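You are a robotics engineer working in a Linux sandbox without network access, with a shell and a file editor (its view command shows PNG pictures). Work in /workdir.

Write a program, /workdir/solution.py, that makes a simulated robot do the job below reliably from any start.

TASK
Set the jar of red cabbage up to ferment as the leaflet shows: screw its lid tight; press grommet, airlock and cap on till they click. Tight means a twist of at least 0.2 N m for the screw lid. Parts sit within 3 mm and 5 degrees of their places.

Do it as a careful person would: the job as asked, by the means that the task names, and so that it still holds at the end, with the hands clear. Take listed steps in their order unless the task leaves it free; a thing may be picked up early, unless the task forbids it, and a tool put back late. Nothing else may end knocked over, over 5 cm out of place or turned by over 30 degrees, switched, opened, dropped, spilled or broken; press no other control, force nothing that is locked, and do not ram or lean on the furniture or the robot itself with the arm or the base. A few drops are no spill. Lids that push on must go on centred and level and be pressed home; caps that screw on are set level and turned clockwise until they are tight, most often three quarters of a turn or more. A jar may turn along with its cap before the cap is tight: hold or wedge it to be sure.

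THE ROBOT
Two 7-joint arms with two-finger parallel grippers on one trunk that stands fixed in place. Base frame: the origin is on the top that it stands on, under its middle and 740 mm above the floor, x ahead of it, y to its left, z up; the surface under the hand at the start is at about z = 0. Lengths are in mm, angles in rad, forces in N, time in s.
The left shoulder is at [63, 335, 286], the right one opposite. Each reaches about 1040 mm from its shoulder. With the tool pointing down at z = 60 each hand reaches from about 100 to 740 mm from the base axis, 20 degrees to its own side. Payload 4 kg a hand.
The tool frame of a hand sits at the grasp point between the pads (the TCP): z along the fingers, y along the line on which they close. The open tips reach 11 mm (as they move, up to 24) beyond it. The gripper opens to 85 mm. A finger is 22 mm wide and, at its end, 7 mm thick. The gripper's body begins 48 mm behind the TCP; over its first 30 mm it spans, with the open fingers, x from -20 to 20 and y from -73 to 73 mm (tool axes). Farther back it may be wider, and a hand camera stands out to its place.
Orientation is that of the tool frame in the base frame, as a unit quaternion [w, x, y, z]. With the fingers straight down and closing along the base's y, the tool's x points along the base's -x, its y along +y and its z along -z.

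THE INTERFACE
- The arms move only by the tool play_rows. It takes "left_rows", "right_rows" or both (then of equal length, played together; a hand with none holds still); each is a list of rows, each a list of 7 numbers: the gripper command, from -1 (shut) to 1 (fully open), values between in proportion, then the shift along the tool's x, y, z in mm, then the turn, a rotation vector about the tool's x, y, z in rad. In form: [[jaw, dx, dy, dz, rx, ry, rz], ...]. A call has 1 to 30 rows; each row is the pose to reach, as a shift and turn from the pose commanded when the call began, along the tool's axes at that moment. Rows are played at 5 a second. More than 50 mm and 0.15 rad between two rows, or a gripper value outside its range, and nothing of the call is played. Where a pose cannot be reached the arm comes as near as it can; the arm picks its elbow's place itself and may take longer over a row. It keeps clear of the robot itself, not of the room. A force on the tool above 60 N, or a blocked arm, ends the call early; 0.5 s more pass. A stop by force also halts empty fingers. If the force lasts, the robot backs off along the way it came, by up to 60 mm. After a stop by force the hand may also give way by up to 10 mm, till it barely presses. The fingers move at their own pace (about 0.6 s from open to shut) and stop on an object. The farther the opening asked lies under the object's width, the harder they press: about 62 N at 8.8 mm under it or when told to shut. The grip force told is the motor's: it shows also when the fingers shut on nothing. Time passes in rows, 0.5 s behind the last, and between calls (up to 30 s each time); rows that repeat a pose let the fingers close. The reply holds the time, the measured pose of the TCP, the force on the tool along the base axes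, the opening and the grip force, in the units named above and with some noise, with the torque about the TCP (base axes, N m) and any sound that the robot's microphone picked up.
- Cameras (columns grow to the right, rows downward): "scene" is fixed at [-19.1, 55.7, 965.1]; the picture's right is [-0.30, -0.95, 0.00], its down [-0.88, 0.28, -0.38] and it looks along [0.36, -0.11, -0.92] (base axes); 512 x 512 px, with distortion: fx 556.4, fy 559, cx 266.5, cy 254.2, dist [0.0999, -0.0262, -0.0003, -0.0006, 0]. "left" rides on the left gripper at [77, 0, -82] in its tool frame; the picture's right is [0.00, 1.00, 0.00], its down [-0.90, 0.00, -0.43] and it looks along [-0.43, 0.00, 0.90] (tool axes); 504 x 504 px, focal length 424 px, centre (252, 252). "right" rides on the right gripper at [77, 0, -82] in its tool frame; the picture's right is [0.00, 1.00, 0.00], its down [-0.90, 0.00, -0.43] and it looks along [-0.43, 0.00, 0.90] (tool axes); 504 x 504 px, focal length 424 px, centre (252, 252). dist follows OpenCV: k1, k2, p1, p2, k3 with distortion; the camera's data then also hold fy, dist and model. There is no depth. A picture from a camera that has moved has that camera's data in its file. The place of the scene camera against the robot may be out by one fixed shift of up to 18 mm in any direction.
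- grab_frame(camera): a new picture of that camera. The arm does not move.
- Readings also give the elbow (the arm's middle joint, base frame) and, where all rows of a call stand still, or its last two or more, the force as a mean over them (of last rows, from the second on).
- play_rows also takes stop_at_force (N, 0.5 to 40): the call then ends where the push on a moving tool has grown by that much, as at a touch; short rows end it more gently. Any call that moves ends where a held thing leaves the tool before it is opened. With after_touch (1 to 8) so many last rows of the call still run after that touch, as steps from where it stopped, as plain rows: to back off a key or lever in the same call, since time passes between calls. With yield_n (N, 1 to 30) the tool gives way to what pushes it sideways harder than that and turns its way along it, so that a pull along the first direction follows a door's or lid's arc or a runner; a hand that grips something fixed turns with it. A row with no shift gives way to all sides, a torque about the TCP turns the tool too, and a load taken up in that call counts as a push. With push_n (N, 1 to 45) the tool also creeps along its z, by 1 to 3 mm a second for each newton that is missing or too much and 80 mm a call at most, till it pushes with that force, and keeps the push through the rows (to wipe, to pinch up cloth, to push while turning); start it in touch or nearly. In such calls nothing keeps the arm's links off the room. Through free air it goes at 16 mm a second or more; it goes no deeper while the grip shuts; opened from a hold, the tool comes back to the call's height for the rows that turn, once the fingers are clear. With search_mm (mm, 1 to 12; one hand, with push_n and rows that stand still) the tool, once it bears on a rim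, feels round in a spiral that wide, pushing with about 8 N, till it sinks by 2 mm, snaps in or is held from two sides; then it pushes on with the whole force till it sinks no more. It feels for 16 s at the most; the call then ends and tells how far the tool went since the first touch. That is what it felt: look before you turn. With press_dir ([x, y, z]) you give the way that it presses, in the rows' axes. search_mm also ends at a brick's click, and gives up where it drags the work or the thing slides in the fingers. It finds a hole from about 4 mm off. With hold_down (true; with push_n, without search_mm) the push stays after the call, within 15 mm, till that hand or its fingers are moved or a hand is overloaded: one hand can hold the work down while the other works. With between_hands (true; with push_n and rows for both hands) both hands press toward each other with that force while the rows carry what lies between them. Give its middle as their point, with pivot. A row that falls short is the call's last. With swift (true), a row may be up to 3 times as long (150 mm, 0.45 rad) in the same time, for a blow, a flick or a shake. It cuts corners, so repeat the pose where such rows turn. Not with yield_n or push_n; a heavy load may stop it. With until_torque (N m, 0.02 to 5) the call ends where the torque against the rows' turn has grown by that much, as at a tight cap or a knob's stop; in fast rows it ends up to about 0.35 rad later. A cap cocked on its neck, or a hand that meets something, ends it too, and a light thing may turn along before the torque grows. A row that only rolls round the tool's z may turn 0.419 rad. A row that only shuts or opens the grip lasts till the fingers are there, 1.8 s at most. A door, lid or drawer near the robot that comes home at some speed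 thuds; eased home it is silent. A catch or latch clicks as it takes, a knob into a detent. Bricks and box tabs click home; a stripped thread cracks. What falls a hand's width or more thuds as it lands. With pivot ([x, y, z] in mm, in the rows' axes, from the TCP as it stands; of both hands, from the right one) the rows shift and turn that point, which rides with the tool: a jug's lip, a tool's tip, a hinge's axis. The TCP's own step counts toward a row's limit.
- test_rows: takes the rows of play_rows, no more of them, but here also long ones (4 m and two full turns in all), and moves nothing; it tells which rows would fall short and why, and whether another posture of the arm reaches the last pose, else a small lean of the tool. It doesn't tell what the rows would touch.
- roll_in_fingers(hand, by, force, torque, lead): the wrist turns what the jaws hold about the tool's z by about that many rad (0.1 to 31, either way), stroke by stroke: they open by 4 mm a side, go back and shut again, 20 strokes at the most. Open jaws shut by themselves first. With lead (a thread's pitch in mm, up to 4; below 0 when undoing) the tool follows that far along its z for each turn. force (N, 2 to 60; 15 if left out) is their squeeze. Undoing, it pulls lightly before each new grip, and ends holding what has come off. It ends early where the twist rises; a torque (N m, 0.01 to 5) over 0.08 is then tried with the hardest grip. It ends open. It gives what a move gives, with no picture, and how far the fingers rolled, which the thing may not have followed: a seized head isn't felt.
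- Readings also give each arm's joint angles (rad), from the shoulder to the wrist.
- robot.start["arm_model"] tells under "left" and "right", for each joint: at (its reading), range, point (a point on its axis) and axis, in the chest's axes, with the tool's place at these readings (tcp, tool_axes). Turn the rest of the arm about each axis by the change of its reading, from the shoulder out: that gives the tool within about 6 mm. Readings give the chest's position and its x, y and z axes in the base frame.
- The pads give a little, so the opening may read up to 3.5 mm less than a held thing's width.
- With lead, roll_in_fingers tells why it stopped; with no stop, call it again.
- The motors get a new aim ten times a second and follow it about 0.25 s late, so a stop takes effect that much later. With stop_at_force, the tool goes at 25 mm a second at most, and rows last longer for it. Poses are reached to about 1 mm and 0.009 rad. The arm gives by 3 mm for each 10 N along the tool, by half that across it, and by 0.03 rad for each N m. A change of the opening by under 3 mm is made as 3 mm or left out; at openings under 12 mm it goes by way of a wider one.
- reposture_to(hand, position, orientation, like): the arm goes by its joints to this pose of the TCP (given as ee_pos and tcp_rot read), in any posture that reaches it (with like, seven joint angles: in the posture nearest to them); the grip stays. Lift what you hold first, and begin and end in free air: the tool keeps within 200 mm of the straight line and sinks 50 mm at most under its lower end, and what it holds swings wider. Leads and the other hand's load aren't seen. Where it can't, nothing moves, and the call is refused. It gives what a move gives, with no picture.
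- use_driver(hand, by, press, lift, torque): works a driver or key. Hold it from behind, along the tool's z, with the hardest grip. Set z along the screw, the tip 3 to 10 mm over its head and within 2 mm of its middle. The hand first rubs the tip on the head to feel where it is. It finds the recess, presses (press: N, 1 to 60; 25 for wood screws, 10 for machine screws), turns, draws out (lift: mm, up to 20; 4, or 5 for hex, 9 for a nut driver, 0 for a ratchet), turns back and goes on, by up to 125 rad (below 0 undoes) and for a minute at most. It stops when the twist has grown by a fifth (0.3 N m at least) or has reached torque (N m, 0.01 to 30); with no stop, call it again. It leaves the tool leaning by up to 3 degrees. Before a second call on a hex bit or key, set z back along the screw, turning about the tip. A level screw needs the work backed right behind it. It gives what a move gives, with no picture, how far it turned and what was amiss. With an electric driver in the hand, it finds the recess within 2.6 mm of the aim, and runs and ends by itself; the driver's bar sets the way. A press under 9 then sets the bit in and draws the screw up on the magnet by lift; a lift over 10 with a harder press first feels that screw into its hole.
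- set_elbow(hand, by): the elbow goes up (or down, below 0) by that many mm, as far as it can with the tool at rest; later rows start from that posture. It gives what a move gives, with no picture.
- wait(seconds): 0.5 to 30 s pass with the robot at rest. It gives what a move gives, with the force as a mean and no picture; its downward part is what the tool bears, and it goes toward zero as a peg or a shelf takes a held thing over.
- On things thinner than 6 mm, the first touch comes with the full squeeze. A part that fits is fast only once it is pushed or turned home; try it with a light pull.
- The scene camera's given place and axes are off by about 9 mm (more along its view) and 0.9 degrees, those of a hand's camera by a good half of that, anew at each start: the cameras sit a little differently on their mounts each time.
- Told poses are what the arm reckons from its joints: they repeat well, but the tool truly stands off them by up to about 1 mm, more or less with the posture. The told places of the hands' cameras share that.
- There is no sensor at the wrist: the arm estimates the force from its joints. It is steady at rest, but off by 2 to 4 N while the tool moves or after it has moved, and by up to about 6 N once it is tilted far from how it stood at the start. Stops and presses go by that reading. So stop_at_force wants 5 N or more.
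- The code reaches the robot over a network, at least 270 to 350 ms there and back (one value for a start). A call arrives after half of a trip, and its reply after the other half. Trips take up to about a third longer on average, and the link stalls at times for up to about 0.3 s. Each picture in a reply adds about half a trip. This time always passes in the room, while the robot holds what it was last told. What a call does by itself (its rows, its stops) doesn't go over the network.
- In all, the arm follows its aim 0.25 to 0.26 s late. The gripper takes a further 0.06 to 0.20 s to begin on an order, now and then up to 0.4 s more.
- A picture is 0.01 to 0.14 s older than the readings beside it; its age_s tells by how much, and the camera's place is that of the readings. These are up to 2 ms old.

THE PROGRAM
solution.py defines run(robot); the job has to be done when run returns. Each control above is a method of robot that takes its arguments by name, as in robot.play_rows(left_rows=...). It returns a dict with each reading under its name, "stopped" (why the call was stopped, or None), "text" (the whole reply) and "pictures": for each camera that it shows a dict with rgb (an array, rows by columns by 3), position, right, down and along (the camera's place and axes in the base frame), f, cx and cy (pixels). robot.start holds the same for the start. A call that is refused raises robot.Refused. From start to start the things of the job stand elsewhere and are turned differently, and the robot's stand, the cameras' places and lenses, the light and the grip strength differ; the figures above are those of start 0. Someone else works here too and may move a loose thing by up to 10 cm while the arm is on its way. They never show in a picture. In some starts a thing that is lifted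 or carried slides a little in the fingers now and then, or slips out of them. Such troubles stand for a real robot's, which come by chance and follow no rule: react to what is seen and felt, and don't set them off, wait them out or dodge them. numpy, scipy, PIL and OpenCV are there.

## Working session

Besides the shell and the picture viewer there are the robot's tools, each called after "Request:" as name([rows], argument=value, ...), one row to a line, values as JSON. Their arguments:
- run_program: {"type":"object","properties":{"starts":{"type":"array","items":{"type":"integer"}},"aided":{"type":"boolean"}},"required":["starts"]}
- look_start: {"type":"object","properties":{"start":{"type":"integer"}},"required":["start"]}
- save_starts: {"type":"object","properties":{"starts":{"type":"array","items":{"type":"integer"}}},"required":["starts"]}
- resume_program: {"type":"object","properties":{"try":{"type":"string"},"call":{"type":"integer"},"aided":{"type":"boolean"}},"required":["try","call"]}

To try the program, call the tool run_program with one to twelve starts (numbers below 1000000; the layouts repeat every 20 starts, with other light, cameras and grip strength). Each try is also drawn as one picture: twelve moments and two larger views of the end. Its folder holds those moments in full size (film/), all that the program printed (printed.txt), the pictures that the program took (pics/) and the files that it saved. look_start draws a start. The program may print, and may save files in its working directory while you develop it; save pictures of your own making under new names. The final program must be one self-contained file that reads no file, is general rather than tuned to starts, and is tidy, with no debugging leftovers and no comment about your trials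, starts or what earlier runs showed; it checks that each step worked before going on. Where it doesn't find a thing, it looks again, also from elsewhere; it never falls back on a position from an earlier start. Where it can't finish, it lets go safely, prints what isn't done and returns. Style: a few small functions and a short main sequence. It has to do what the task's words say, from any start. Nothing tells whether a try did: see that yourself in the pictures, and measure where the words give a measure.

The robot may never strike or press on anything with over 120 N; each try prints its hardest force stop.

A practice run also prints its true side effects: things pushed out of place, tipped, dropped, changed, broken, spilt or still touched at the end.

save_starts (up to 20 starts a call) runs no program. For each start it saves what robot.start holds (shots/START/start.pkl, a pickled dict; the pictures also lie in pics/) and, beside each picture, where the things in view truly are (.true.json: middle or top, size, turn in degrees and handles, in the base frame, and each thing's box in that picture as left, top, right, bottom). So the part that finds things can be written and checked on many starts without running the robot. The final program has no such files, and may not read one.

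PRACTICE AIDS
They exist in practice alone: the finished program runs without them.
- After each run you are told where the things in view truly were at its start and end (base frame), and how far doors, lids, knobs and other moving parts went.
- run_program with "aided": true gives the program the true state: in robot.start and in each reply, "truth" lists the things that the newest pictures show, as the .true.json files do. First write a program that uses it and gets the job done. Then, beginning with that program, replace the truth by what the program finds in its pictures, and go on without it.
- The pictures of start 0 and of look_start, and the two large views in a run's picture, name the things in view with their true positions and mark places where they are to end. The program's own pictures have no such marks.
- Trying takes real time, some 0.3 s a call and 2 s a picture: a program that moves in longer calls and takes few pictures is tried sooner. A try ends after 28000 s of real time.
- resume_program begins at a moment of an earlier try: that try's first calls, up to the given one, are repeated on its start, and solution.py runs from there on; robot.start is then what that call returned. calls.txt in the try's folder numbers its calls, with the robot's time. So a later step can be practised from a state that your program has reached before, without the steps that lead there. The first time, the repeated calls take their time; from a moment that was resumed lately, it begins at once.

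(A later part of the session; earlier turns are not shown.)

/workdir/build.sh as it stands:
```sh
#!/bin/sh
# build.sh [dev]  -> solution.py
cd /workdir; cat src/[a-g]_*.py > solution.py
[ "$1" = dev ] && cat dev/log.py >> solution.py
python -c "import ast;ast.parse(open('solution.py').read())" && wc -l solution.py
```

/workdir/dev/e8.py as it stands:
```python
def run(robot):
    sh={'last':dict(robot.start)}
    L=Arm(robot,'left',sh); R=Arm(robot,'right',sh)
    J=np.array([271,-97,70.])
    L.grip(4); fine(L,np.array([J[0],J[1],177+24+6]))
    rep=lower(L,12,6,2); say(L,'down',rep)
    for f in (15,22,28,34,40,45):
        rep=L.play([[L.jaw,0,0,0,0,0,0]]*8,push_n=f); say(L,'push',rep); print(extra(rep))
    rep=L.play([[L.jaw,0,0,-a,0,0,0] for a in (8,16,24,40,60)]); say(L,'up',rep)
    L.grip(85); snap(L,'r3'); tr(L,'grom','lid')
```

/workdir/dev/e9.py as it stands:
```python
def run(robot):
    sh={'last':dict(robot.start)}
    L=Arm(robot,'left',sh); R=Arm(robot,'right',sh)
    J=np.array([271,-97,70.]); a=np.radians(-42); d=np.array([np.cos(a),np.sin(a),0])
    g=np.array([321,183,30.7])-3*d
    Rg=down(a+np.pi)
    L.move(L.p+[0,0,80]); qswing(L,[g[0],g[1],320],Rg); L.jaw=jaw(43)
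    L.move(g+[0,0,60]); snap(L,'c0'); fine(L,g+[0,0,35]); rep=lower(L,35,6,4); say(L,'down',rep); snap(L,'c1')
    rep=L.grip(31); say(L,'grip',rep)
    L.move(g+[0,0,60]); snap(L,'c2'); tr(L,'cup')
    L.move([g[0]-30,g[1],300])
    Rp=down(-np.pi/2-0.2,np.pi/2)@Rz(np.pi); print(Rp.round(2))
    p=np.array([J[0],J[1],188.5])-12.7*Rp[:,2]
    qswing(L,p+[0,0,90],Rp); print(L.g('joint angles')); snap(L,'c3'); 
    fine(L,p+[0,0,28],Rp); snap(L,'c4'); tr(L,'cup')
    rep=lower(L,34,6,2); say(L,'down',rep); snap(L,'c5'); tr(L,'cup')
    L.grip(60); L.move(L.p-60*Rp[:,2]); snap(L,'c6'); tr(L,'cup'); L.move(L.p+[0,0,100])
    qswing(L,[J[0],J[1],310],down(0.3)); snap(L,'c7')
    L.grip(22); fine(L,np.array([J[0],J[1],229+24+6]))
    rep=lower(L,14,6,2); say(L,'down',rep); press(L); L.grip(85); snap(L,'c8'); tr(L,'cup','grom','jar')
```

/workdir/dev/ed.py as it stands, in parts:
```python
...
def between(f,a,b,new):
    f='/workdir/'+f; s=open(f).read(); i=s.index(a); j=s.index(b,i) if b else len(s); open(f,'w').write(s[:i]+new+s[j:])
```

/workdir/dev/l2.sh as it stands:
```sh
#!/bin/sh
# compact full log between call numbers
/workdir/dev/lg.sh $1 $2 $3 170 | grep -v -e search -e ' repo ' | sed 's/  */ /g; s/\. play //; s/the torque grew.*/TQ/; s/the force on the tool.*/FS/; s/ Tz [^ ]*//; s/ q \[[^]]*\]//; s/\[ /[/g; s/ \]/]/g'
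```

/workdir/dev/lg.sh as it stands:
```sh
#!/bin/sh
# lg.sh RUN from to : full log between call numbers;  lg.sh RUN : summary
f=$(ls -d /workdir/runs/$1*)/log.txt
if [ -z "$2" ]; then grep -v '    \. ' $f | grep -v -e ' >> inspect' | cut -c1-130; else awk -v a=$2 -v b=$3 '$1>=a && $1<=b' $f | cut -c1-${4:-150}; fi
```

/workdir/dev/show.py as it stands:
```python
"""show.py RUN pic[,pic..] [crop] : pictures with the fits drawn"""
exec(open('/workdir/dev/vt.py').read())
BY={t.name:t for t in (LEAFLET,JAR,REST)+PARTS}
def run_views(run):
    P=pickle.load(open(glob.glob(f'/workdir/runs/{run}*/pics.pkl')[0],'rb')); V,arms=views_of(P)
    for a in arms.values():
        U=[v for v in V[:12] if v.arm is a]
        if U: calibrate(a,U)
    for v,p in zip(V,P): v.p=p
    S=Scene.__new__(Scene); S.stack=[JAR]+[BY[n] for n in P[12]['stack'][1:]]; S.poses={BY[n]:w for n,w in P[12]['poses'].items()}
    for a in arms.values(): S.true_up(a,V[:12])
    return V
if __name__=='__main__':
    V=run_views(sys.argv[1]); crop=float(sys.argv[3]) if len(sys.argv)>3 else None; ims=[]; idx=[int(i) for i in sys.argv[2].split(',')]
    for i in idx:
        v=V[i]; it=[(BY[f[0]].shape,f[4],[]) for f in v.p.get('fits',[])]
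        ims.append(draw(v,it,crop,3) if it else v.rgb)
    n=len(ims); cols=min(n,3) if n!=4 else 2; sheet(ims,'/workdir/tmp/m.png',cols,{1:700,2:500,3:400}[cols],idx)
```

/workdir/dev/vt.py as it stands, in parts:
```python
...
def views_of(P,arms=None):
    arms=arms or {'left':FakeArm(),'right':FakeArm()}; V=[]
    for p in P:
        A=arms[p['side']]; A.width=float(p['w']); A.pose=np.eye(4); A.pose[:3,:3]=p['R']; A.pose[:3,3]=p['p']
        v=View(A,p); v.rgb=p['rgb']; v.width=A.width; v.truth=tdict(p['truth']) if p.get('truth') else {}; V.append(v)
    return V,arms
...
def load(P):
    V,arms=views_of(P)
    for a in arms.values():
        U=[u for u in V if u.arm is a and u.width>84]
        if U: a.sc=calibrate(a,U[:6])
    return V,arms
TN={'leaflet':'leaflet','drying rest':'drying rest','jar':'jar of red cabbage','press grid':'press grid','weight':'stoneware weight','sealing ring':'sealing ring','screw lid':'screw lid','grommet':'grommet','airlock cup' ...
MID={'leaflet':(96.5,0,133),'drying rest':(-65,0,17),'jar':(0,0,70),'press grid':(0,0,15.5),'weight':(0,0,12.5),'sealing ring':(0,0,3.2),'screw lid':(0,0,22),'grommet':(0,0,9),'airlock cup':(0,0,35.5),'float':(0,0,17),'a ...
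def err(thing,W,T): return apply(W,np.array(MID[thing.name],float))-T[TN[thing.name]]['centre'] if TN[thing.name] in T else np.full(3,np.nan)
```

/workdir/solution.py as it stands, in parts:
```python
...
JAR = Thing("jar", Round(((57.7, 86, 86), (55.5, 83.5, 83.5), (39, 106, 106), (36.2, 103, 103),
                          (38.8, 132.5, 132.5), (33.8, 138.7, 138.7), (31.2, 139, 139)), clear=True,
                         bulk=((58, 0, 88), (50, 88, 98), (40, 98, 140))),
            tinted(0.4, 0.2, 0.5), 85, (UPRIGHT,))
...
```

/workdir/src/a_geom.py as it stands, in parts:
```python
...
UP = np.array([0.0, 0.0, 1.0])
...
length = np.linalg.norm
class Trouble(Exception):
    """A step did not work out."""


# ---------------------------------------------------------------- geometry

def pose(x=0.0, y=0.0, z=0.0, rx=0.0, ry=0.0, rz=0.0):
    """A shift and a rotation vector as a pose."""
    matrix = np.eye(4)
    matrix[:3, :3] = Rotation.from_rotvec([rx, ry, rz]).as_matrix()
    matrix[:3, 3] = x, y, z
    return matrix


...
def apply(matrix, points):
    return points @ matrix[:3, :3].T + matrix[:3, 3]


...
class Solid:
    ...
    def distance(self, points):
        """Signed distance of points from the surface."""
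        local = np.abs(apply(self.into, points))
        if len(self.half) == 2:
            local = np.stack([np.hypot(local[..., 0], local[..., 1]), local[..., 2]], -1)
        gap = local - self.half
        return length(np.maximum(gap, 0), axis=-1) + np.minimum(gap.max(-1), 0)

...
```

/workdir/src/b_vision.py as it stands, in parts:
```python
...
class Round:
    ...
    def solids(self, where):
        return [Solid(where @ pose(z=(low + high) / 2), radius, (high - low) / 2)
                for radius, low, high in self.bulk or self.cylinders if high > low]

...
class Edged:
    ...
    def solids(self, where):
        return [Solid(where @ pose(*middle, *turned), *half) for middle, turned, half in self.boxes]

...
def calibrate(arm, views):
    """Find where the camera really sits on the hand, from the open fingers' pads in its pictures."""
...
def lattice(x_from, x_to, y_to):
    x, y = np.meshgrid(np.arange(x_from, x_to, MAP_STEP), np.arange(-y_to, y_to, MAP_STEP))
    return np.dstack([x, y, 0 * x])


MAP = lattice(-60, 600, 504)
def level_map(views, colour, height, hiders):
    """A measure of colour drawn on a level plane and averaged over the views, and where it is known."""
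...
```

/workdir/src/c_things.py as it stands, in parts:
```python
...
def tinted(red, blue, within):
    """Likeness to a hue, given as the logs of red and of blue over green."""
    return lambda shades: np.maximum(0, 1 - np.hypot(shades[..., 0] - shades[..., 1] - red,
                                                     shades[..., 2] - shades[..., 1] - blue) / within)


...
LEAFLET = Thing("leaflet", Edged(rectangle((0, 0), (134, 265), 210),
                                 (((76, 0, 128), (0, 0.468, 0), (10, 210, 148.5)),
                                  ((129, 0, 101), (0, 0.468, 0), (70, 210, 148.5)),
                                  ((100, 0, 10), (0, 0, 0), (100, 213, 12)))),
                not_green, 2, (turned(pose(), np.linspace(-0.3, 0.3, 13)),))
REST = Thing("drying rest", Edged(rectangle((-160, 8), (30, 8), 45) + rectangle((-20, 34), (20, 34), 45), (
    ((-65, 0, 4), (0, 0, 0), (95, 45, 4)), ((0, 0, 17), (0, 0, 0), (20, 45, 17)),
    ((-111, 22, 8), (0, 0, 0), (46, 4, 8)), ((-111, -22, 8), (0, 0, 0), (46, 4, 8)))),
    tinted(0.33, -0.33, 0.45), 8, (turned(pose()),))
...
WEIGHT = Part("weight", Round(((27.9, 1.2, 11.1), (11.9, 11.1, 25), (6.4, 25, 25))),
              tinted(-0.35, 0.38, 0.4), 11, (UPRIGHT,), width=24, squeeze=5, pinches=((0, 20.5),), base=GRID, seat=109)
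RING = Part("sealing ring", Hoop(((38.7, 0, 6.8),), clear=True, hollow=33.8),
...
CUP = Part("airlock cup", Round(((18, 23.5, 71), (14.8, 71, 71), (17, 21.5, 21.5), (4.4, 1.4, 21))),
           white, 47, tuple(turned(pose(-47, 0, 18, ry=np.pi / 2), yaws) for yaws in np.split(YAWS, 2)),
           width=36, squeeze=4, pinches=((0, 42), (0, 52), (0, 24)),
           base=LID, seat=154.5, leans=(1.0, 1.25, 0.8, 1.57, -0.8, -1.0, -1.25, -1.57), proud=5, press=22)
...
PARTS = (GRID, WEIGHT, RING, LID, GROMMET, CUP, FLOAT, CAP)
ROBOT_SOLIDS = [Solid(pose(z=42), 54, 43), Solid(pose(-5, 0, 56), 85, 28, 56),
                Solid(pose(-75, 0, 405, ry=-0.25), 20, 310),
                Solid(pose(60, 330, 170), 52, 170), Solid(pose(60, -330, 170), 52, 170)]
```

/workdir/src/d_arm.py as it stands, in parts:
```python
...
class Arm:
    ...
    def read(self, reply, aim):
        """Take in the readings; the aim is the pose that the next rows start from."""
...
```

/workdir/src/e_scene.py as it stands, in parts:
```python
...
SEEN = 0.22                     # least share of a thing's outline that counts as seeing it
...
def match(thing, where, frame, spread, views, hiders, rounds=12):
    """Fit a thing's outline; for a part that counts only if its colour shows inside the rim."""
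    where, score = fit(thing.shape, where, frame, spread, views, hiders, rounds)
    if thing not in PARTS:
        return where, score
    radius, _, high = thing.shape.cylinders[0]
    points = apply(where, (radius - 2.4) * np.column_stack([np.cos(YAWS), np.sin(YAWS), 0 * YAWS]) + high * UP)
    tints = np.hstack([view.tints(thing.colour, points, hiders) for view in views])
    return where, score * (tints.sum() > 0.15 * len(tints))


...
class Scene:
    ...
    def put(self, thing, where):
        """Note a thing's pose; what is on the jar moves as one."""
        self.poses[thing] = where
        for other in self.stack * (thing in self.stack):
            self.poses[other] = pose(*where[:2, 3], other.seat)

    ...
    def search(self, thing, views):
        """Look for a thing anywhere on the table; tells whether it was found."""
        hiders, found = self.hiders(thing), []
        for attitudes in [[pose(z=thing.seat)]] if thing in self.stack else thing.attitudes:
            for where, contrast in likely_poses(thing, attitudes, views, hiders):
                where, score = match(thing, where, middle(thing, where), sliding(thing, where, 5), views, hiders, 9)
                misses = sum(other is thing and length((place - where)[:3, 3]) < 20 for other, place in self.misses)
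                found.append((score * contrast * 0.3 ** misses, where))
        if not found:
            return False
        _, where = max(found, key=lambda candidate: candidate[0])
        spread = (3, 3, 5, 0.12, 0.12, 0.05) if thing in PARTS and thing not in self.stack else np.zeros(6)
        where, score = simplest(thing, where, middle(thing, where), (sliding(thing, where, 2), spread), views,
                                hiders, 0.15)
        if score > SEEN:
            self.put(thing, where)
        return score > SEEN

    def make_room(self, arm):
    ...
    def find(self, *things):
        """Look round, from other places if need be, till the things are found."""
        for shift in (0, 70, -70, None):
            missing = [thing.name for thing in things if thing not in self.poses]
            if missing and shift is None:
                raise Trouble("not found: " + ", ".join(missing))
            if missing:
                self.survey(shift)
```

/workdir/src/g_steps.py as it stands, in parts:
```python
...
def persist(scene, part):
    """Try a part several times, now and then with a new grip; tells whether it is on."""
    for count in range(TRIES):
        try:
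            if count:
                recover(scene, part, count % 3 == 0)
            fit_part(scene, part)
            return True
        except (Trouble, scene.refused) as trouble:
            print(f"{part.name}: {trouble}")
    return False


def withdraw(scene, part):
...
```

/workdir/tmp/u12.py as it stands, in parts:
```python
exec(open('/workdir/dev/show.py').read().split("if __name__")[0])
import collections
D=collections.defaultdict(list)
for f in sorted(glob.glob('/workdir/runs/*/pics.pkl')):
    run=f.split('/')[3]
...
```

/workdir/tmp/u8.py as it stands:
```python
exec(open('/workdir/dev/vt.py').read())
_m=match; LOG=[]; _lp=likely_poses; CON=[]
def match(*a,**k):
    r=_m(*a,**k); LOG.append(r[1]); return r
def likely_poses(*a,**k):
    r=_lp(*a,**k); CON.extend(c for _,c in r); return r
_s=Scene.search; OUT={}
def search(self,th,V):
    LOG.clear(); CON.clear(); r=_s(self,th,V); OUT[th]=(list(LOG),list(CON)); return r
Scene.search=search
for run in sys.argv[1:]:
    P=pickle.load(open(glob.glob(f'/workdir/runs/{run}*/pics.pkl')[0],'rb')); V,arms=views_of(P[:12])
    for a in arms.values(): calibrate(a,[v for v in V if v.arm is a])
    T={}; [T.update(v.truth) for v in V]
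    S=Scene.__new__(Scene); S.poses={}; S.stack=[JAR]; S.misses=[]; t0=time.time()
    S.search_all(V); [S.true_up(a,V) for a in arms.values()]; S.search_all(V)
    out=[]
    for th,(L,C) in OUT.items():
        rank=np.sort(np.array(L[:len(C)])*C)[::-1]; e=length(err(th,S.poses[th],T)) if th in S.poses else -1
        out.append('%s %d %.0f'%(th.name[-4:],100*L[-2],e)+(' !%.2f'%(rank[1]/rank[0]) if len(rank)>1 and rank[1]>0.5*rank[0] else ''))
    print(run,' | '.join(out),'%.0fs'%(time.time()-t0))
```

```bash
cd /workdir && python - <<'EOF'
import sys; sys.path.insert(0,'dev'); from ed import *
sub('src/c_things.py','tinted(-0.35, 0.38, 0.4)','tinted(-0.25, 0.3, 0.4)')
sub('src/e_scene.py','tints.sum() > 0.15 * len(tints)','tints.sum() > 0.12 * len(tints)')
EOF
(timeout 500 python tmp/u12.py | grep '^weight') & (timeout 500 python tmp/u8.py 033_start4 033_start5 020_start1); wait
```

```text
weight 40 min [('0.35', '0201', 33), ('0.37', '0335', 21), ('0.40', '0334', 21)] med 0.57 chroma [-0.32  0.36] [0.1  0.09] balanced [-0.3   0.35] [0.09 0.08]
033_start4 flet 48 2 !0.67 | jar 29 1 | rest 61 0 | grid 58 2 | ight 61 2 | ring 51 0 |  lid 68 2 | mmet 76 1 |  cup 41 1 !0.89 | loat 59 1 |  cap 58 1 95s
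033_start5 flet 54 2 !0.64 | jar 30 0 | rest 63 1 | grid 56 1 | ight 61 1 | ring 49 0 |  lid 74 1 | mmet 81 0 |  cup 47 0 !0.88 | loat 59 1 |  cap 58 1 87s
020_start1 flet 49 3 !0.69 | jar 30 1 | rest 67 1 | grid 54 1 | ight 65 1 | ring 47 1 |  lid 77 0 | mmet 70 1 |  cup 57 2 !0.90 | loat 58 1 |  cap 63 1 85s
```

```bash
cd /workdir && python - <<'EOF'
import sys; sys.path.insert(0,'dev'); from ed import *
sub('src/a_geom.py','''    """A step did not work out."""
''','''    """A step did not work out."""


class Missing(Trouble):
    """A thing was not to be seen from anywhere."""
''')
sub('src/e_scene.py','raise Trouble("not found: "','raise Missing("not found: "')
sub('src/e_scene.py','''        if score > SEEN:
            self.put(thing, where)
        return score > SEEN
''','''        seen = score > SEEN * (0.7 if thing is JAR else 1)
        if seen:
            self.put(thing, where)
        return seen
''')
sub('src/g_steps.py','''            print(f"{part.name}: {trouble}")
    return False''','''            print(f"{part.name}: {trouble}")
            if isinstance(trouble, Missing):
                break
    return False''')
EOF
./build.sh dev; python -c "import solution"; python -m pyflakes solution.py 2>/dev/null | head; rm runs/033*/pics/* 2>/dev/null
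```

```text
1225 solution.py
```

Request:
run_program(starts=[6,7], aided=true)

```text
start 6: the program ran to its end; ended at 928 s after 366 calls; force stops 0; side effects: none; picture: runs/034_start6/film.png
truly, at the start (base frame, mm): jar of red cabbage middle [284.0, -27.0, 70.0], turned -68.0 degrees; press grid middle [90.0, -75.0, 16.0], turned -113.0 degrees; stoneware weight middle [473.0, -133.0, 13.0], turned -168.0 degrees; sealing ring middle [222.0, 114.0, 19.0], turned -85.0 degrees; float middle [132.0, 222.0, 17.0], turned 87.0 degrees; screw lid middle [211.0, -251.0, 22.0], turned 170.0 degrees; grommet middle [334.0, 97.0, 36.0], turned -85.0 degrees; airlock cup middle [319.0, 245.0, 18.0], turned -50.0 degrees; airlock cap middle [290.0, 326.0, 8.0], turned -120.0 degrees; leaflet middle [529.0, 130.0, 133.0], turned -90.0 degrees; drying rest middle [267.0, 118.0, 17.0], turned -85.0 degrees; leaflet middle [721.0, 180.0, 133.0], turned 90.0 degrees
truly, at the end (base frame, mm): jar of red cabbage middle [285.0, -27.0, 70.0], turned -68.0 degrees; screw lid middle [285.0, -27.0, 142.0], turned -19.0 degrees; grommet middle [285.0, -27.0, 166.0], turned -90.0 degrees; airlock cup middle [285.0, -27.0, 190.0], turned 150.0 degrees; airlock cap middle [285.0, -27.0, 222.0], turned -120.0 degrees; knurled nut middle [255.0, -490.0, 205.0], turned -90.0 degrees; copper hopper middle [255.0, -490.0, 144.0], turned -90.0 degrees; coffee mill middle [255.0, -490.0, 103.0], turned -90.0 degrees; grounds drawer middle [237.0, -490.0, 44.0], turned -90.0 degrees; scrap tray middle [240.0, -655.0, 14.0], turned -90.0 degrees; leaflet middle [529.0, -640.0, 133.0], turned -90.0 degrees; mill crank middle [345.0, -733.0, 19.0],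 turned -90.0 degrees; new burr middle [220.0, -360.0, 41.0], turned -90.0 degrees
grommet: it slipped out of the fingers

start 7: the program ran to its end; ended at 791 s after 281 calls; force stops 0; side effects: none; picture: runs/034_start7/film.png
truly, at the start (base frame, mm): jar of red cabbage middle [332.0, -30.0, 70.0], turned -96.0 degrees; press grid middle [327.0, -224.0, 16.0], turned 162.0 degrees; stoneware weight middle [454.0, -225.0, 13.0], turned 5.0 degrees; sealing ring middle [191.0, 99.0, 19.0], turned -89.0 degrees; float middle [351.0, 204.0, 17.0], turned -148.0 degrees; screw lid middle [161.0, -118.0, 22.0], turned -126.0 degrees; grommet middle [302.0, 75.0, 36.0], turned -89.0 degrees; airlock cup middle [174.0, 239.0, 18.0], turned 97.0 degrees; airlock cap middle [273.0, 218.0, 8.0], turned 98.0 degrees; leaflet middle [529.0, 80.0, 133.0], turned -90.0 degrees; drying rest middle [236.0, 100.0, 17.0], turned -89.0 degrees; leaflet middle [721.0, 130.0, 133.0], turned 90.0 degrees
truly, at the end (base frame, mm): jar of red cabbage middle [332.0, -30.0, 70.0], turned -96.0 degrees; screw lid middle [332.0, -30.0, 142.0], turned 46.0 degrees; grommet middle [332.0, -30.0, 166.0], turned -89.0 degrees; airlock cap middle [273.0, 218.0, 8.0], turned 98.0 degrees; knurled nut middle [255.0, -540.0, 205.0], turned -90.0 degrees; copper hopper middle [255.0, -540.0, 144.0], turned -90.0 degrees; coffee mill middle [255.0, -540.0, 103.0], turned -90.0 degrees; scrap tray middle [240.0, -705.0, 14.0], turned -90.0 degrees; leaflet middle [529.0, -690.0, 133.0], turned -90.0 degrees; new burr middle [220.0, -410.0, 41.0], turned -90.0 degrees
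airlock cup: no room to take the airlock cup
airlock cup: no room to take the airlock cup
airlock cup: no room to take the airlock cup
airlock cup: no room to take the airlock cup
airlock cup: no room to take the airlock cup
airlock cup: no room to take the airlock cup
airlock cup: no room to take the airlock cup
Not done: airlock cup, float, airlock cap
```

```bash
cd /workdir; dev/lg.sh 034_start6 | grep -v search | tail -n +30 | cut -c1-128; echo; dev/lg.sh 034_start7 | grep -e '!!' -e 'search airlock cup' -e grommet -e survey -e 'search drying' | cut -c1-128
```

```text
122   341 fit pic29 screw lid 0.57 moved [ 0. -0.  0.] tilt 0.0 err [0.3 0.4 0. ] true [211.0, -251.0, 22.0] tilt 0
126   350 >> set_on  left screw lid
129   355 fit pic30 screw lid 0.59/59/62 moved [ 0.1  0.6 -0.4] tilt 0.3 err [-0.1 -0.9  0.5] true [258.0, -75.0, 240.0] tilt 0
129   355 fit pic30 sealing ring 0.61 moved [-1.2 -0.   0. ] tilt 0.0 err [-0.5  0.   0.2] true [284.0, -28.0, 137.0] tilt 0
131   358 fit pic31 screw lid 0.57/57/59 moved [ 0.1 -0.  -0. ] tilt 0.8 err [ 0.  -0.7  0. ] true [284.0, -28.0, 179.0] tilt 0
135   367 >> screw  left screw lid
139   373 fit pic32 screw lid 0.68/67/68 moved [0.5 0.7 3.4] tilt 0.0 err [ 0.1 -0.2  0.9] true [284.0, -27.0, 148.0] tilt 0
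186   512 fit pic33 screw lid 0.52 moved [1.1 0.6 0. ] tilt 0.0 err [-0.3 -0.3  0. ] true [285.0, -27.0, 142.0] tilt 0
186   512 fit pic33 screw lid 0.55/54/56 moved [ 0.4 -0.7  1.2] tilt 0.0 err [ 0.1 -1.   1.2] true [285.0, -27.0, 142.0] tilt 0
186   512 >> take  grommet
191   530 fit pic34 grommet 0.94 moved [ 0.9 -0.2  0. ] tilt 0.0 err [ 0.4 -0.5  0. ] true [334.0, 97.0, 36.0] tilt 0
193   532 fit pic35 grommet 0.96 moved [-0.2 -0.4  0. ] tilt 0.0 err [ 0.2 -0.9  0. ] true [334.0, 97.0, 36.0] tilt 0
198   542 >> set_on  right grommet
198   542 !! set_on it slipped out of the fingers
199   545 >> survey  
228   629 >> take  grommet
231   656 fit pic48 grommet 0.95 moved [ 1.  -0.7  0. ] tilt 0.0 err [ 0.4 -1.3  0. ] true [334.0, 98.0, 36.0] tilt 0
233   659 fit pic49 grommet 0.96 moved [-0.1 -0.2  0. ] tilt 0.0 err [ 0.3 -1.5  0. ] true [334.0, 98.0, 36.0] tilt 0
237   668 >> set_on  right grommet
240   673 fit pic50 grommet 0.72/71/72 moved [0.  2.  0.8] tilt 0.0 err [-0.  -0.3  1.1] true [285.0, -81.0, 251.0] tilt 0
240   673 fit pic50 screw lid 0.67 moved [ 0.4 -0.5  0. ] tilt 0.0 err [ 0.2 -1.3  0. ] true [285.0, -27.0, 142.0] tilt 0
242   676 fit pic51 grommet 0.77/76/77 moved [ 0.1 -0.5 -0.6] tilt 0.0 err [ 0.3 -1.  -0.2] true [285.0, -29.0, 188.0] tilt 0
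248   691 >> press  right grommet
252   698 fit pic52 screw lid 0.49 moved [-0.2 -0.   0. ] tilt 0.0 err [-0.1 -1.3  0. ] true [285.0, -27.0, 142.0] tilt 0
252   698 fit pic52 grommet 0.88/87/88 moved [-0.1  0.5  0. ] tilt 0.0 err [-0.2 -0.8 -0.5] true [285.0, -27.0, 168.0] tilt 0
266   721 fit pic53 screw lid 0.50 moved [ 0.1 -0.2  0. ] tilt 0.0 err [-0.  -1.5  0. ] true [285.0, -27.0, 142.0] tilt 0
266   721 fit pic53 grommet 0.86/86/87 moved [0.  0.2 0.3] tilt 0.0 err [ 0.  -1.3  0.3] true [285.0, -27.0, 166.0] tilt 0
266   721 >> take  airlock cup
270   735 fit pic54 airlock cup 0.75 moved [ 1.1 -0.1  0. ] tilt 90.0 err [-0.3 -1.   0. ] true [319.0, 245.0, 18.0] tilt 90
270   735 fit pic54 airlock cup 0.67 moved [ 1.2 -0.8  0. ] tilt 90.0 err [ 15.  -18.9   0. ] true [319.0, 245.0, 18.0] tilt 90
270   735 fit pic54 airlock cup 0.75 moved [ 1.1 -0.1  0. ] tilt 90.0 err [-0.3 -1.   0. ] true [319.0, 245.0, 18.0] tilt 90
272   737 fit pic55 airlock cup 0.59 moved [-0.1  0.6  0. ] tilt 90.0 err [-0.6 -0.6  0. ] true [319.0, 245.0, 18.0] tilt 90
272   737 fit pic55 airlock cup 0.46 moved [0.2 0.3 0. ] tilt 90.0 err [ 14.7 -18.4   0. ] true [319.0, 245.0, 18.0] tilt 90
272   737 fit pic55 airlock cup 0.59 moved [-0.1  0.6  0. ] tilt 90.0 err [-0.6 -0.6  0. ] true [319.0, 245.0, 18.0] tilt 90
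276   746 >> set_on  right airlock cup
280   756 fit pic56 airlock cup 0.71/71/78 moved [-0.8  0.5 -0.5] tilt 0.6 err [-0.7 -0.3 -0.2] true [254.0, -80.0, 226.0] tilt 
280   756 fit pic56 screw lid 0.53 moved [-1.1  1.   0. ] tilt 0.0 err [-1.1 -0.5  0. ] true [285.0, -27.0, 142.0] tilt 0
282   759 fit pic57 airlock cup 0.84/72/84 moved [-0.4 -0.4  0.1] tilt 0.8 err [-0.8  0.1 -0.2] true [284.0, -28.0, 226.0] tilt 
286   768 >> press  right airlock cup
290   780 fit pic58 screw lid 0.52 moved [1.4 0.1 0. ] tilt 0.0 err [ 0.3 -0.4  0. ] true [285.0, -27.0, 142.0] tilt 0
290   780 fit pic58 airlock cup 0.87/87/87 moved [-0.2 -0.7 -1.3] tilt 0.0 err [ 0.  -0.2  0.2] true [285.0, -28.0, 191.0] tilt 
302   799 fit pic59 screw lid 0.50 moved [ 0.  -0.4  0. ] tilt 0.0 err [ 0.3 -0.8  0. ] true [285.0, -27.0, 142.0] tilt 0
302   799 fit pic59 airlock cup 0.86/85/85 moved [-0.  -0.2 -0.1] tilt 0.0 err [ 0.3 -1.1 -0.1] true [285.0, -27.0, 190.0] tilt 
302   799 >> take  float
306   812 fit pic60 float 0.68 moved [0.8 0.3 0. ] tilt 0.0 err [ 0.1 -0.4  0. ] true [132.0, 222.0, 17.0] tilt 0
308   815 fit pic61 float 0.62 moved [-0.3  0.2  0. ] tilt 0.0 err [-0.2 -0.2  0. ] true [132.0, 222.0, 17.0] tilt 0
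312   824 >> set_on  right float
315   830 fit pic62 float 0.60/59/61 moved [ 0.2 -0.3  0.2] tilt 0.1 err [-0.5 -0.1  0.7] true [247.0, 10.0, 320.0] tilt 0
315   830 fit pic62 airlock cup 0.88 moved [ 0.  -0.3  0. ] tilt 0.0 err [ 0.3 -1.1  0. ] true [285.0, -27.0, 190.0] tilt 0
317   832 fit pic63 float 0.60/59/63 moved [-0.2  0.3 -0.5] tilt 0.0 err [-0.5  0.3 -0.3] true [286.0, -29.0, 258.0] tilt 0
321   842 >> centre_float  right float
325   851 fit pic64 airlock cup 0.87 moved [-0.  -0.2  0. ] tilt 0.0 err [ 0.3 -1.3  0. ] true [285.0, -27.0, 190.0] tilt 0
325   851 fit pic64 float 0.50/50/54 moved [ 0.8 -1.7  0.1] tilt 0.0 err [ 0.1 -2.   0.1] true [286.0, -28.0, 204.0] tilt 0
329   856 fit pic65 airlock cup 0.87 moved [0.1 0.2 0. ] tilt 0.0 err [ 0.4 -1.1  0. ] true [285.0, -27.0, 190.0] tilt 0
329   856 fit pic65 float 0.49/49/54 moved [ 0.8 -1.7  0.1] tilt 0.0 err [ 0.2 -1.9  0.1] true [286.0, -28.0, 204.0] tilt 0
329   856 >> take  airlock cap
333   866 fit pic66 airlock cap 0.63 moved [ 1.4 -0.9  0. ] tilt 0.0 err [ 0.3 -0.8 -0.5] true [290.0, 326.0, 8.0] tilt 0
335   869 fit pic67 airlock cap 0.66 moved [-0.1 -0.3  0. ] tilt 0.0 err [ 0.1 -1.1 -0.5] true [290.0, 326.0, 8.0] tilt 0
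339   878 >> set_on  right airlock cap
343   886 fit pic68 airlock cap 0.82/81/84 moved [0.6 0.4 0.8] tilt 0.0 err [ 0.2 -1.1  0.5] true [247.0, -66.0, 311.0] tilt 0
343   886 fit pic68 airlock cup 0.84 moved [-0.3  0.3  0. ] tilt 0.0 err [ 0.1 -0.8  0. ] true [285.0, -27.0, 190.0] tilt 0
345   889 fit pic69 airlock cap 0.83/82/84 moved [0. 0. 0.] tilt 0.0 err [ 0.6 -1.6  0.7] true [285.0, -27.0, 248.0] tilt 0
349   897 >> press  right airlock cap
353   902 fit pic70 screw lid 0.50 moved [0.5 0.2 0. ] tilt 0.0 err [ 0.6 -0.6  0. ] true [285.0, -27.0, 142.0] tilt 0
353   902 fit pic70 airlock cap 0.67/67/68 moved [ 0.1 -0.8 -1.2] tilt 0.0 err [ 0.6 -1.3  0.3] true [285.0, -27.0, 223.0] tilt 
364   920 fit pic71 screw lid 0.51 moved [-0.1 -0.1  0. ] tilt 0.0 err [ 0.5 -0.6  0. ] true [285.0, -27.0, 142.0] tilt 0
364   920 fit pic71 airlock cap 0.68/67/68 moved [-0.4 -0.9 -0.2] tilt 0.0 err [ 0.  -1.5 -0.2] true [285.0, -27.0, 222.0] tilt 

  0     0 >> survey  
 29    81 search drying rest (array([237.9,  97.8,  17. ]), 0)  39 17 16 8 13 39 38
 29    81 search grommet (array([302.4,  73.5,  36. ]), 0)  39 7 6 4 39 44
 29    81 search airlock cup None  7 1 12 11 4 8 -1 12 8 3 12 13
 29    81 search drying rest (array([236.7,  99.6,  17. ]), 0)  54 24 12 18 10 54 54
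 29    81 search grommet (array([302.2,  74.5,  36. ]), 0)  63 8 4 63 66
 29    81 search airlock cup None  12 0 7 11 8 0 8 12 14 8 12 13
187   508 >> take  grommet
192   525 fit pic34 grommet 0.86 moved [0.3 0.4 0. ] tilt 0.0 err [ 0.6 -0.1  0. ] true [302.0, 75.0, 36.0] tilt 0
194   528 fit pic35 grommet 0.82 moved [-0.2 -0.1  0. ] tilt 0.0 err [ 0.4 -0.2  0. ] true [302.0, 75.0, 36.0] tilt 0
198   536 >> set_on  right grommet
201   541 fit pic36 grommet 0.74/74/75 moved [-0.  -0.2 -0.1] tilt 0.0 err [ 0.4 -0.4 -0.1] true [332.0, -84.0, 251.0] tilt 0
203   544 fit pic37 grommet 0.73/72/74 moved [-0.  -0.2 -0.2] tilt 0.2 err [ 0.8 -0.5 -0.2] true [332.0, -29.0, 189.0] tilt 0
208   554 >> press  right grommet
212   561 fit pic38 grommet 0.78/77/78 moved [-0.1  0.5 -0.2] tilt 0.0 err [ 1.  -0.5 -0.7] true [332.0, -29.0, 168.0] tilt 0
223   580 fit pic39 grommet 0.79/79/80 moved [-0.2  0.1  0.1] tilt 0.0 err [ 0.9 -0.   0.1] true [332.0, -30.0, 166.0] tilt 0
223   580 >> survey  
252   663 search drying rest (array([236.9,  99.6,  17. ]), 0)  60 24 6 24 18 60 60
252   663 search airlock cup None  13 7 1 11 8 8 5 12 15 8 13 14
252   663 >> survey  
280   762 search drying rest (array([236.8,  99.8,  17. ]), 0)  63 27 4 24 24 63 63
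280   762 search airlock cup (array([444.5, 271.6,  18. ]), 90)  8 22 0 21 12 4 13 22 15 3 22 26
280   762 !! take no room to take the airlock cup
280   762 !! take no room to take the airlock cup
280   762 !! take no room to take the airlock cup
280   762 !! take no room to take the airlock cup
280   762 !! take no room to take the airlock cup
280   762 !! take no room to take the airlock cup
280   762 !! take no room to take the airlock cup
```

```bash
cd /workdir && cat tmp/u9.py; dev/l2.sh 034_start6 192 200; dev/l2.sh 034_start6 233 238; python dev/show.py 034_start7 0,1,2,3,4,5
```

```text
exec(open('/workdir/dev/vt.py').read())
import cProfile,pstats
def prep(run):
    P=pickle.load(open(glob.glob(f'/workdir/runs/{run}*/pics.pkl')[0],'rb')); V,arms=views_of(P[:12])
    for a in arms.values(): calibrate(a,[v for v in V if v.arm is a])
    T={}; [T.update(v.truth) for v in V]
    S=Scene.__new__(Scene); S.poses={}; S.stack=[JAR]; S.misses=[]
    BY={t.name:t for t in (LEAFLET,JAR,REST)+PARTS}
    for n,W in P[12]['poses'].items():
        th=BY[n]
        if th is not CUP: S.poses[th]=pose(*apply(W,th.face*UP)[:2],th.attitudes[0][0][2,3]) if th in PARTS else W
    [S.true_up(a,V) for a in arms.values()]
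    return S,V,T
if __name__=='__main__':
  ims=[]
  for run in sys.argv[1:]:
    S,V,T=prep(run); hid=S.hiders(CUP); print(run,T['airlock cup']['centre'])
    t0=time.time(); C=likely_poses(CUP,CUP.attitudes[0],V,hid); print('%.1fs'%(time.time()-t0))
    for W,c in C:
        W2,sc=match(CUP,W,middle(CUP,W),sliding(CUP,W,5),V,hid,9); print('  ',apply(W,35.5*UP)[:2],'%.0f'%np.degrees(azimuth(W[:,2])),'c %.2f'%c,'->',apply(W2,35.5*UP)[:2],'%.0f'%np.degrees(azimuth(W2[:,2])),'%.2f'%sc)
    col,kn=level_map(V,CUP.colour,17.5,hid); ims.append(np.uint8(40*kn+215*col).T[::-1,::-1])
  cv2.imwrite('tmp/m.png',cv2.resize(np.vstack(ims),None,fx=2,fy=2))
192 532 r [334.2 96.3 89.6] F [0.5 -0.2 -0.6] w 40.3 g0 
193 532 fit pic35 grommet 0.96 moved [-0.2 -0.4 0.] tilt 0.0 err [0.2 -0.9 0.] true [334.0, 97.0, 36.0] tilt 0
194 534 r [334.1 96. 87.6] F [1. 0.7 0.6] w 40.3 g0 
195 537 r [333.8 96.1 59.8] F [0.7 0.5 -0.6] w 40.3 g0 stop 
196 539 r [334.2 96. 59.8] F [-0.7 1.2 0.6] w 21.5 g6 the held thing left the tool; the co
197 540 r [334. 95.8 86.9] F [0.6 0.2 2.3] w 19.2 g0 the held thing left the tool; the co
198 542 r [334.1 96.3 150.1] F [1.6 -2.3 1.8] w 19.2 g0 
198 542 >> set_on right grommet
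198 542 !! set_on it slipped out of the fingers
199 545 r [333.6 96.1 209.8] F [1.8 -1.4 -1.8] w 19.2 g0 
199 545 >> survey 
200 547 r [334.2 95.8 339.9] F [0.7 0.4 0.7] w 19.2 g0 
233 659 fit pic49 grommet 0.96 moved [-0.1 -0.2 0.] tilt 0.0 err [0.3 -1.5 0.] true [334.0, 98.0, 36.0] tilt 0
234 661 r [334.4 96.4 88.] F [2.2 1.2 1.9] w 39.6 g0 
235 664 r [334.8 96.1 59.7] F [0.9 -1.1 2.2] w 39.6 g0 stop 
236 666 r [334.8 96. 59.9] F [1. -1.1 2.6] w 21.1 g5 
237 668 r [334.5 96. 150.4] F [2.7 -1.4 0.4] w 21.1 g5 
237 668 >> set_on right grommet
238 670 r [334.4 96.7 275.] F [-0.6 -0.2 -1.4] w 21.1 g4 
```

View /workdir/tmp/m.png

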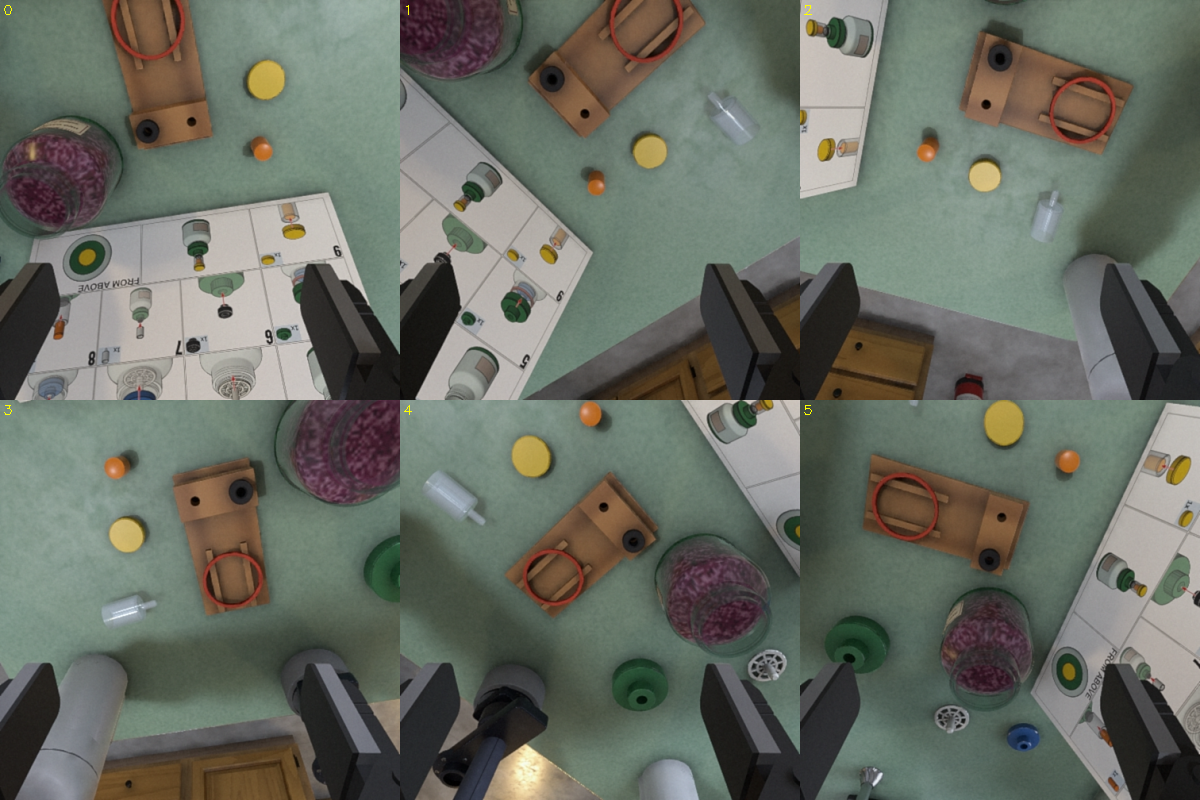

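```bash
cd /workdir && python tmp/u9.py 034_start7 034_start6
```

```text
034_start7 [174.0, 239.0, 18.0]
0.9s
   [ 444.5 -486. ] 0 c 0.63 -> [ 441.24 -491.94] 0 0.13
   [374.11 492.02] 165 c 0.61 -> [360.81 497.3 ] 162 -0.00
   [ 342.02 -512.11] 75 c 0.60 -> [ 341.46 -513.14] 89 0.08
   [ 558.5 -486. ] 0 c 0.59 -> [ 562.9  -491.89] -1 0.12
   [ 522.5 -486. ] 0 c 0.48 -> [ 521.54 -491.89] -0 0.09
034_start6 [319.0, 245.0, 18.0]
0.8s
   [335.13 228.87] 135 c 0.61 -> [332.85 226.89] 130 0.31
   [362.11 495.02] 165 c 0.51 -> [364.54 495.78] 169 0.02
   [ 447.5 -435. ] 0 c 0.50 -> [ 440.9  -440.53] 1 0.13
   [276.89  57.02] 15 c 0.41 -> [281.5   56.73] 7 0.05
   [240.89  51.02] 15 c 0.38 -> [247.59  45.28] 21 0.02
```

View /workdir/tmp/m.png

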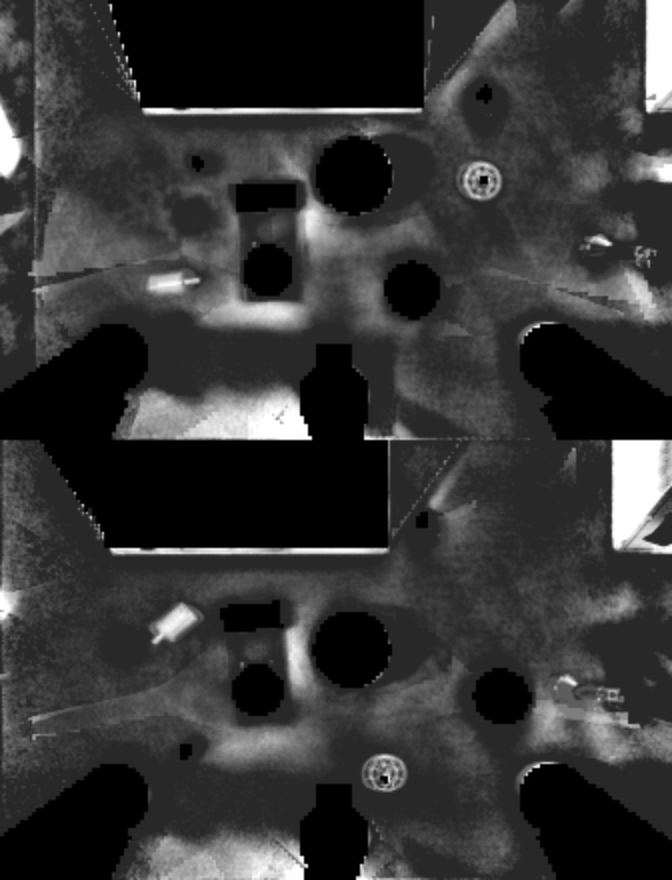

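```bash
cd /workdir && python - <<'EOF'
import sys; sys.path.insert(0,'dev'); from ed import *
between('src/b_vision.py','def likely_poses(',None,'''def zone_mean(layer, known, zone):
    """At each cell of a map, its mean over a zone round that cell; NaN where too little of the zone is known."""
    shown, total = (cv2.filter2D(values, -1, np.float32(zone / zone.sum()), borderType=cv2.BORDER_CONSTANT)
                    for values in (known, layer))
    return np.where(shown > 0.5, total / np.maximum(shown, 0.5), np.nan)


def likely_poses(thing, attitudes, views, hiders):
    """Poses at which the thing's plan stands out best in its colour from an even ground, each with the contrast."""
    height = apply(attitudes[0], thing.face * UP)[2] - 0.5
    colour, known = level_map(views, thing.colour, height, hiders)
    patch, contrasts = lattice(-228, 229, 228) + height * UP, []
    for attitude in attitudes:
        away = thing.shape.solids(attitude)[0].distance(patch)
        away = np.maximum(away, thing.shape.hollow - length(patch[..., :2], axis=-1))
        ground, squares = (zone_mean(layer, known, (away > 3) & (away < 12)) for layer in (colour, colour ** 2))
        unevenness = np.sqrt(np.abs(squares - ground ** 2))
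        contrasts.append(np.nan_to_num(zone_mean(colour, known, away < 0.5) - ground - 0.7 * unevenness, nan=-1.0))
    contrast, poses = np.max(contrasts, 0), []
    floor = contrast.max() / 2.5
    while len(poses) < 6 and contrast.max() > floor:
        cell = np.unravel_index(contrast.argmax(), contrast.shape)
        poses.append((pose(*MAP[cell]) @ attitudes[np.argmax([layer[cell] for layer in contrasts])], contrast[cell]))
        contrast[length(MAP - MAP[cell], axis=-1) < 35] = -1
    return poses
''')
EOF
cat > tmp/u13.py <<'EOF'
"""candidate ranking on all saved surveys, with the true places of the others as hiders"""
exec(open('/workdir/dev/show.py').read().split("if __name__")[0])
import os
def sets():
    seen=set()
    for f in sorted(glob.glob('/workdir/runs/*/pics.pkl'),reverse=True):
        run=f.split('/')[3]; st=run.split('start')[1]
        if st in seen: continue
        c=f'/workdir/tmp/sv_{st}.pkl'
        if not os.path.exists(c):
            P=pickle.load(open(f,'rb'))[:13]
            if len(P)<13 or 'poses' not in P[12] or len(P[12]['stack'])>1 or not P[0]['truth']: continue
            pickle.dump(P,open(c,'wb'))
        seen.add(st); yield st,pickle.load(open(c,'rb'))
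def true_pose(th,t):
    R=pose(rz=np.radians(t['yaw']+90)) if th in(LEAFLET,REST) else pose(ry=np.pi/2) if th is CUP else pose()
    return pose(*t['centre'])@R@pose(*-np.array(MID[th.name]))
def prep(P):
    V,arms=views_of(P[:12])
    for a in arms.values(): calibrate(a,[v for v in V if v.arm is a])
    T={}; [T.update(v.truth) for v in V]
    return V,T
def rank(th,V,T,order):
    hid=ROBOT_SOLIDS+[s for o in order[:order.index(th)] if o is not CUP for s in o.shape.solids(true_pose(o,T[TN[o.name]]))]
    C=likely_poses(th,th.attitudes[0],V,hid); good=[c for W,c in C if length(err(th,W,T))<(35 if th is CUP else 15)]; bad=[c for W,c in C if length(err(th,W,T))>=(35 if th is CUP else 15)]
    return max(good,default=0),max(bad,default=0)
if __name__=='__main__':
    order=[LEAFLET,JAR,REST,*PARTS]; names=sys.argv[1].split(',') if len(sys.argv)>1 else ['']
    for st,P in sets():
        V,T=prep(P)
        print(st,' '.join('%s %2d/%2d'%(th.name[-4:],*np.round(100*np.array(rank(th,V,T,order)))) for th in order if any(n in th.name for n in names)),flush=True)
EOF
timeout 550 python tmp/u13.py
```

```text
7 flet  6/ 4 jar 52/ 0 rest 57/28 grid 39/ 0 ight 52/ 0 ring 49/ 0  lid 51/ 0 mmet 54/24  cup 35/47 loat 30/ 0  cap 17/ 0
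6 flet  7/ 4 jar 52/ 0 rest 48/49 grid 33/ 0 ight 62/ 0 ring 61/ 0  lid 60/ 0 mmet 55/24  cup 51/41 loat 36/ 0  cap 38/ 0
5 flet  5/ 5 jar 48/ 0 rest 52/27 grid 34/ 0 ight 71/ 0 ring 69/ 0  lid 61/ 0 mmet 62/29  cup 62/39 loat 53/ 0  cap 64/ 0
4 flet  6/ 4 jar 54/ 0 rest 60/50 grid 35/ 0 ight 68/ 0 ring 65/ 0  lid 57/ 0 mmet 70/ 0  cup 45/37 loat 54/ 0  cap 57/ 0
3 flet  6/ 4 jar 50/ 0 rest 49/47 grid 38/ 0 ight 49/ 0 ring 57/ 0  lid 60/ 0 mmet 67/ 0  cup 38/32 loat 46/ 0  cap 49/ 0
2 flet  6/ 6 jar 50/ 0 rest 61/51 grid 44/ 0 ight 39/ 0 ring 69/ 0  lid 53/ 0 mmet 58/ 0  cup 63/48 loat 39/ 0  cap 68/ 0
1 flet  6/ 4 jar 49/ 0 rest 60/33 grid 36/ 0 ight 53/ 0 ring 63/ 0  lid 51/ 0 mmet 62/ 0  cup 59/39 loat 45/ 0  cap 73/ 0
```

```bash
cd /workdir && grep -h -A8 'take  grommet' runs/030_start3/log.txt runs/034_start7/log.txt | grep -o ' w [0-9.]* g*[0-9]*' | tr '\n' ';'; grep -il grommet dev/e*.py; grep -n -i "grip" dev/e8.py dev/e9.py | head; head -c 1500 runs/014_start0/printed.txt
```

```text
 w 85.3 ; w 40.3 ; w 40.3 ; w 40.3 ; w 40.3 ; w 21.2 ; w 39.9 ; w 39.9 ; w 39.9 ; w 39.9 ; w 39.9 ; w 39.9 ; w 39.9 ; w 39.9 ; w 39.9 ; w 39.9 ; w 39.9 ; w 39.9 ; w 85.3 ; w 85.3 ; w 39.7 ; w 39.7 ; w 39.7 ; w 39.7 ; w 85.2 g0; w 85.2 g0; w 85.2 g0; w 39.6 g0; w 39.6 g0; w 39.6 g0;dev/e2.py
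dev/e8.py:5:    L.grip(4); fine(L,np.array([J[0],J[1],177+24+6]))
dev/e8.py:10:    L.grip(85); snap(L,'r3'); tr(L,'grom','lid')
dev/e9.py:9:    rep=L.grip(31); say(L,'grip',rep)
dev/e9.py:17:    L.grip(60); L.move(L.p-60*Rp[:,2]); snap(L,'c6'); tr(L,'cup'); L.move(L.p+[0,0,100])
dev/e9.py:19:    L.grip(22); fine(L,np.array([J[0],J[1],229+24+6]))
dev/e9.py:20:    rep=lower(L,14,6,2); say(L,'down',rep); press(L); L.grip(85); snap(L,'c8'); tr(L,'cup','grom','jar')
grip p [295.5  86.1  59.5] F [1.  1.1 0.1] Tz 0.31 w 21.3 gf 5.9 stopped in row 4 (left hand): the held thing left the tool; the comman 
   true grommet [296.0, 86.0, 207.0] yaw -91.0 tilt 0 [198.0, 216.0]
   true grommet [271.0, -97.0, 187.0] yaw -91.0 tilt 0 [178.0, 196.0]
down p [270.8 -96.4 190.8] F [1.1 1.4 1.4] Tz 0.07 w 24.9 gf 23.4 stopped in row 13 (left hand): the force on the tool changed by as muc 
   true grommet [271.0, -97.0, 168.0] yaw -91.0 tilt 0 [159.0, 177.0]
push p [271.  -96.8 190.7] F [1.1 1.8 4.2] Tz 0.08 w 24.9 gf 23.9  
[]
push p [271.1 -97.2 190.7] F [0.3 3.2 7.9] Tz 0.07 w 24.9 gf 23.8  
[]
push p [271.1 -97.1 190.7] F [-0.3  2.9 11.2] Tz 0.07 w 24.9 gf 23.3  
[]
push p [271.1 -97.1 190.6] F [-1.   3.9 14.8] Tz 0.07 w 24.9 gf 23.7  
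[]
push p [271.1 -97.2 190.2] F [-1.4  4.8 17.9] Tz 0.07 w 24.9 gf 23.9  
[]
push p [271.2 -97.1 189.2] F [-1.9  5.3 19.7] Tz 0.06 w 24.9 gf 29.1  
[]
push p [271.3 -97.1 188.7] F [-2.1  5.6 21.5] Tz 0.07 w 24.9 gf 29.0  
[]
push p [271.3 -97.4 188.2] F [-2.2  6.4 24.2] Tz 0.07 w 24.9 gf 28.6  
[]
   true grommet [271.0, -98.0, 167.0] yaw -91.0 tilt 1 [158.0, 176.0]
relieved p [271.3 -97.2 188.3] F [-0.5  2.7 11.6] Tz 0.08 w 24.9 gf 28.8  
move left [271.4 -97.  238.4] err [ 0.3 -0.6  5.4] None
   true grommet [271.0, -97.0, 168.0] yaw -91.0 tilt 0 [159.0, 177.0]
   true screw lid [271.0, -97.0, 142.0] yaw -173.0 tilt 0 [120.0, 164.0]
```

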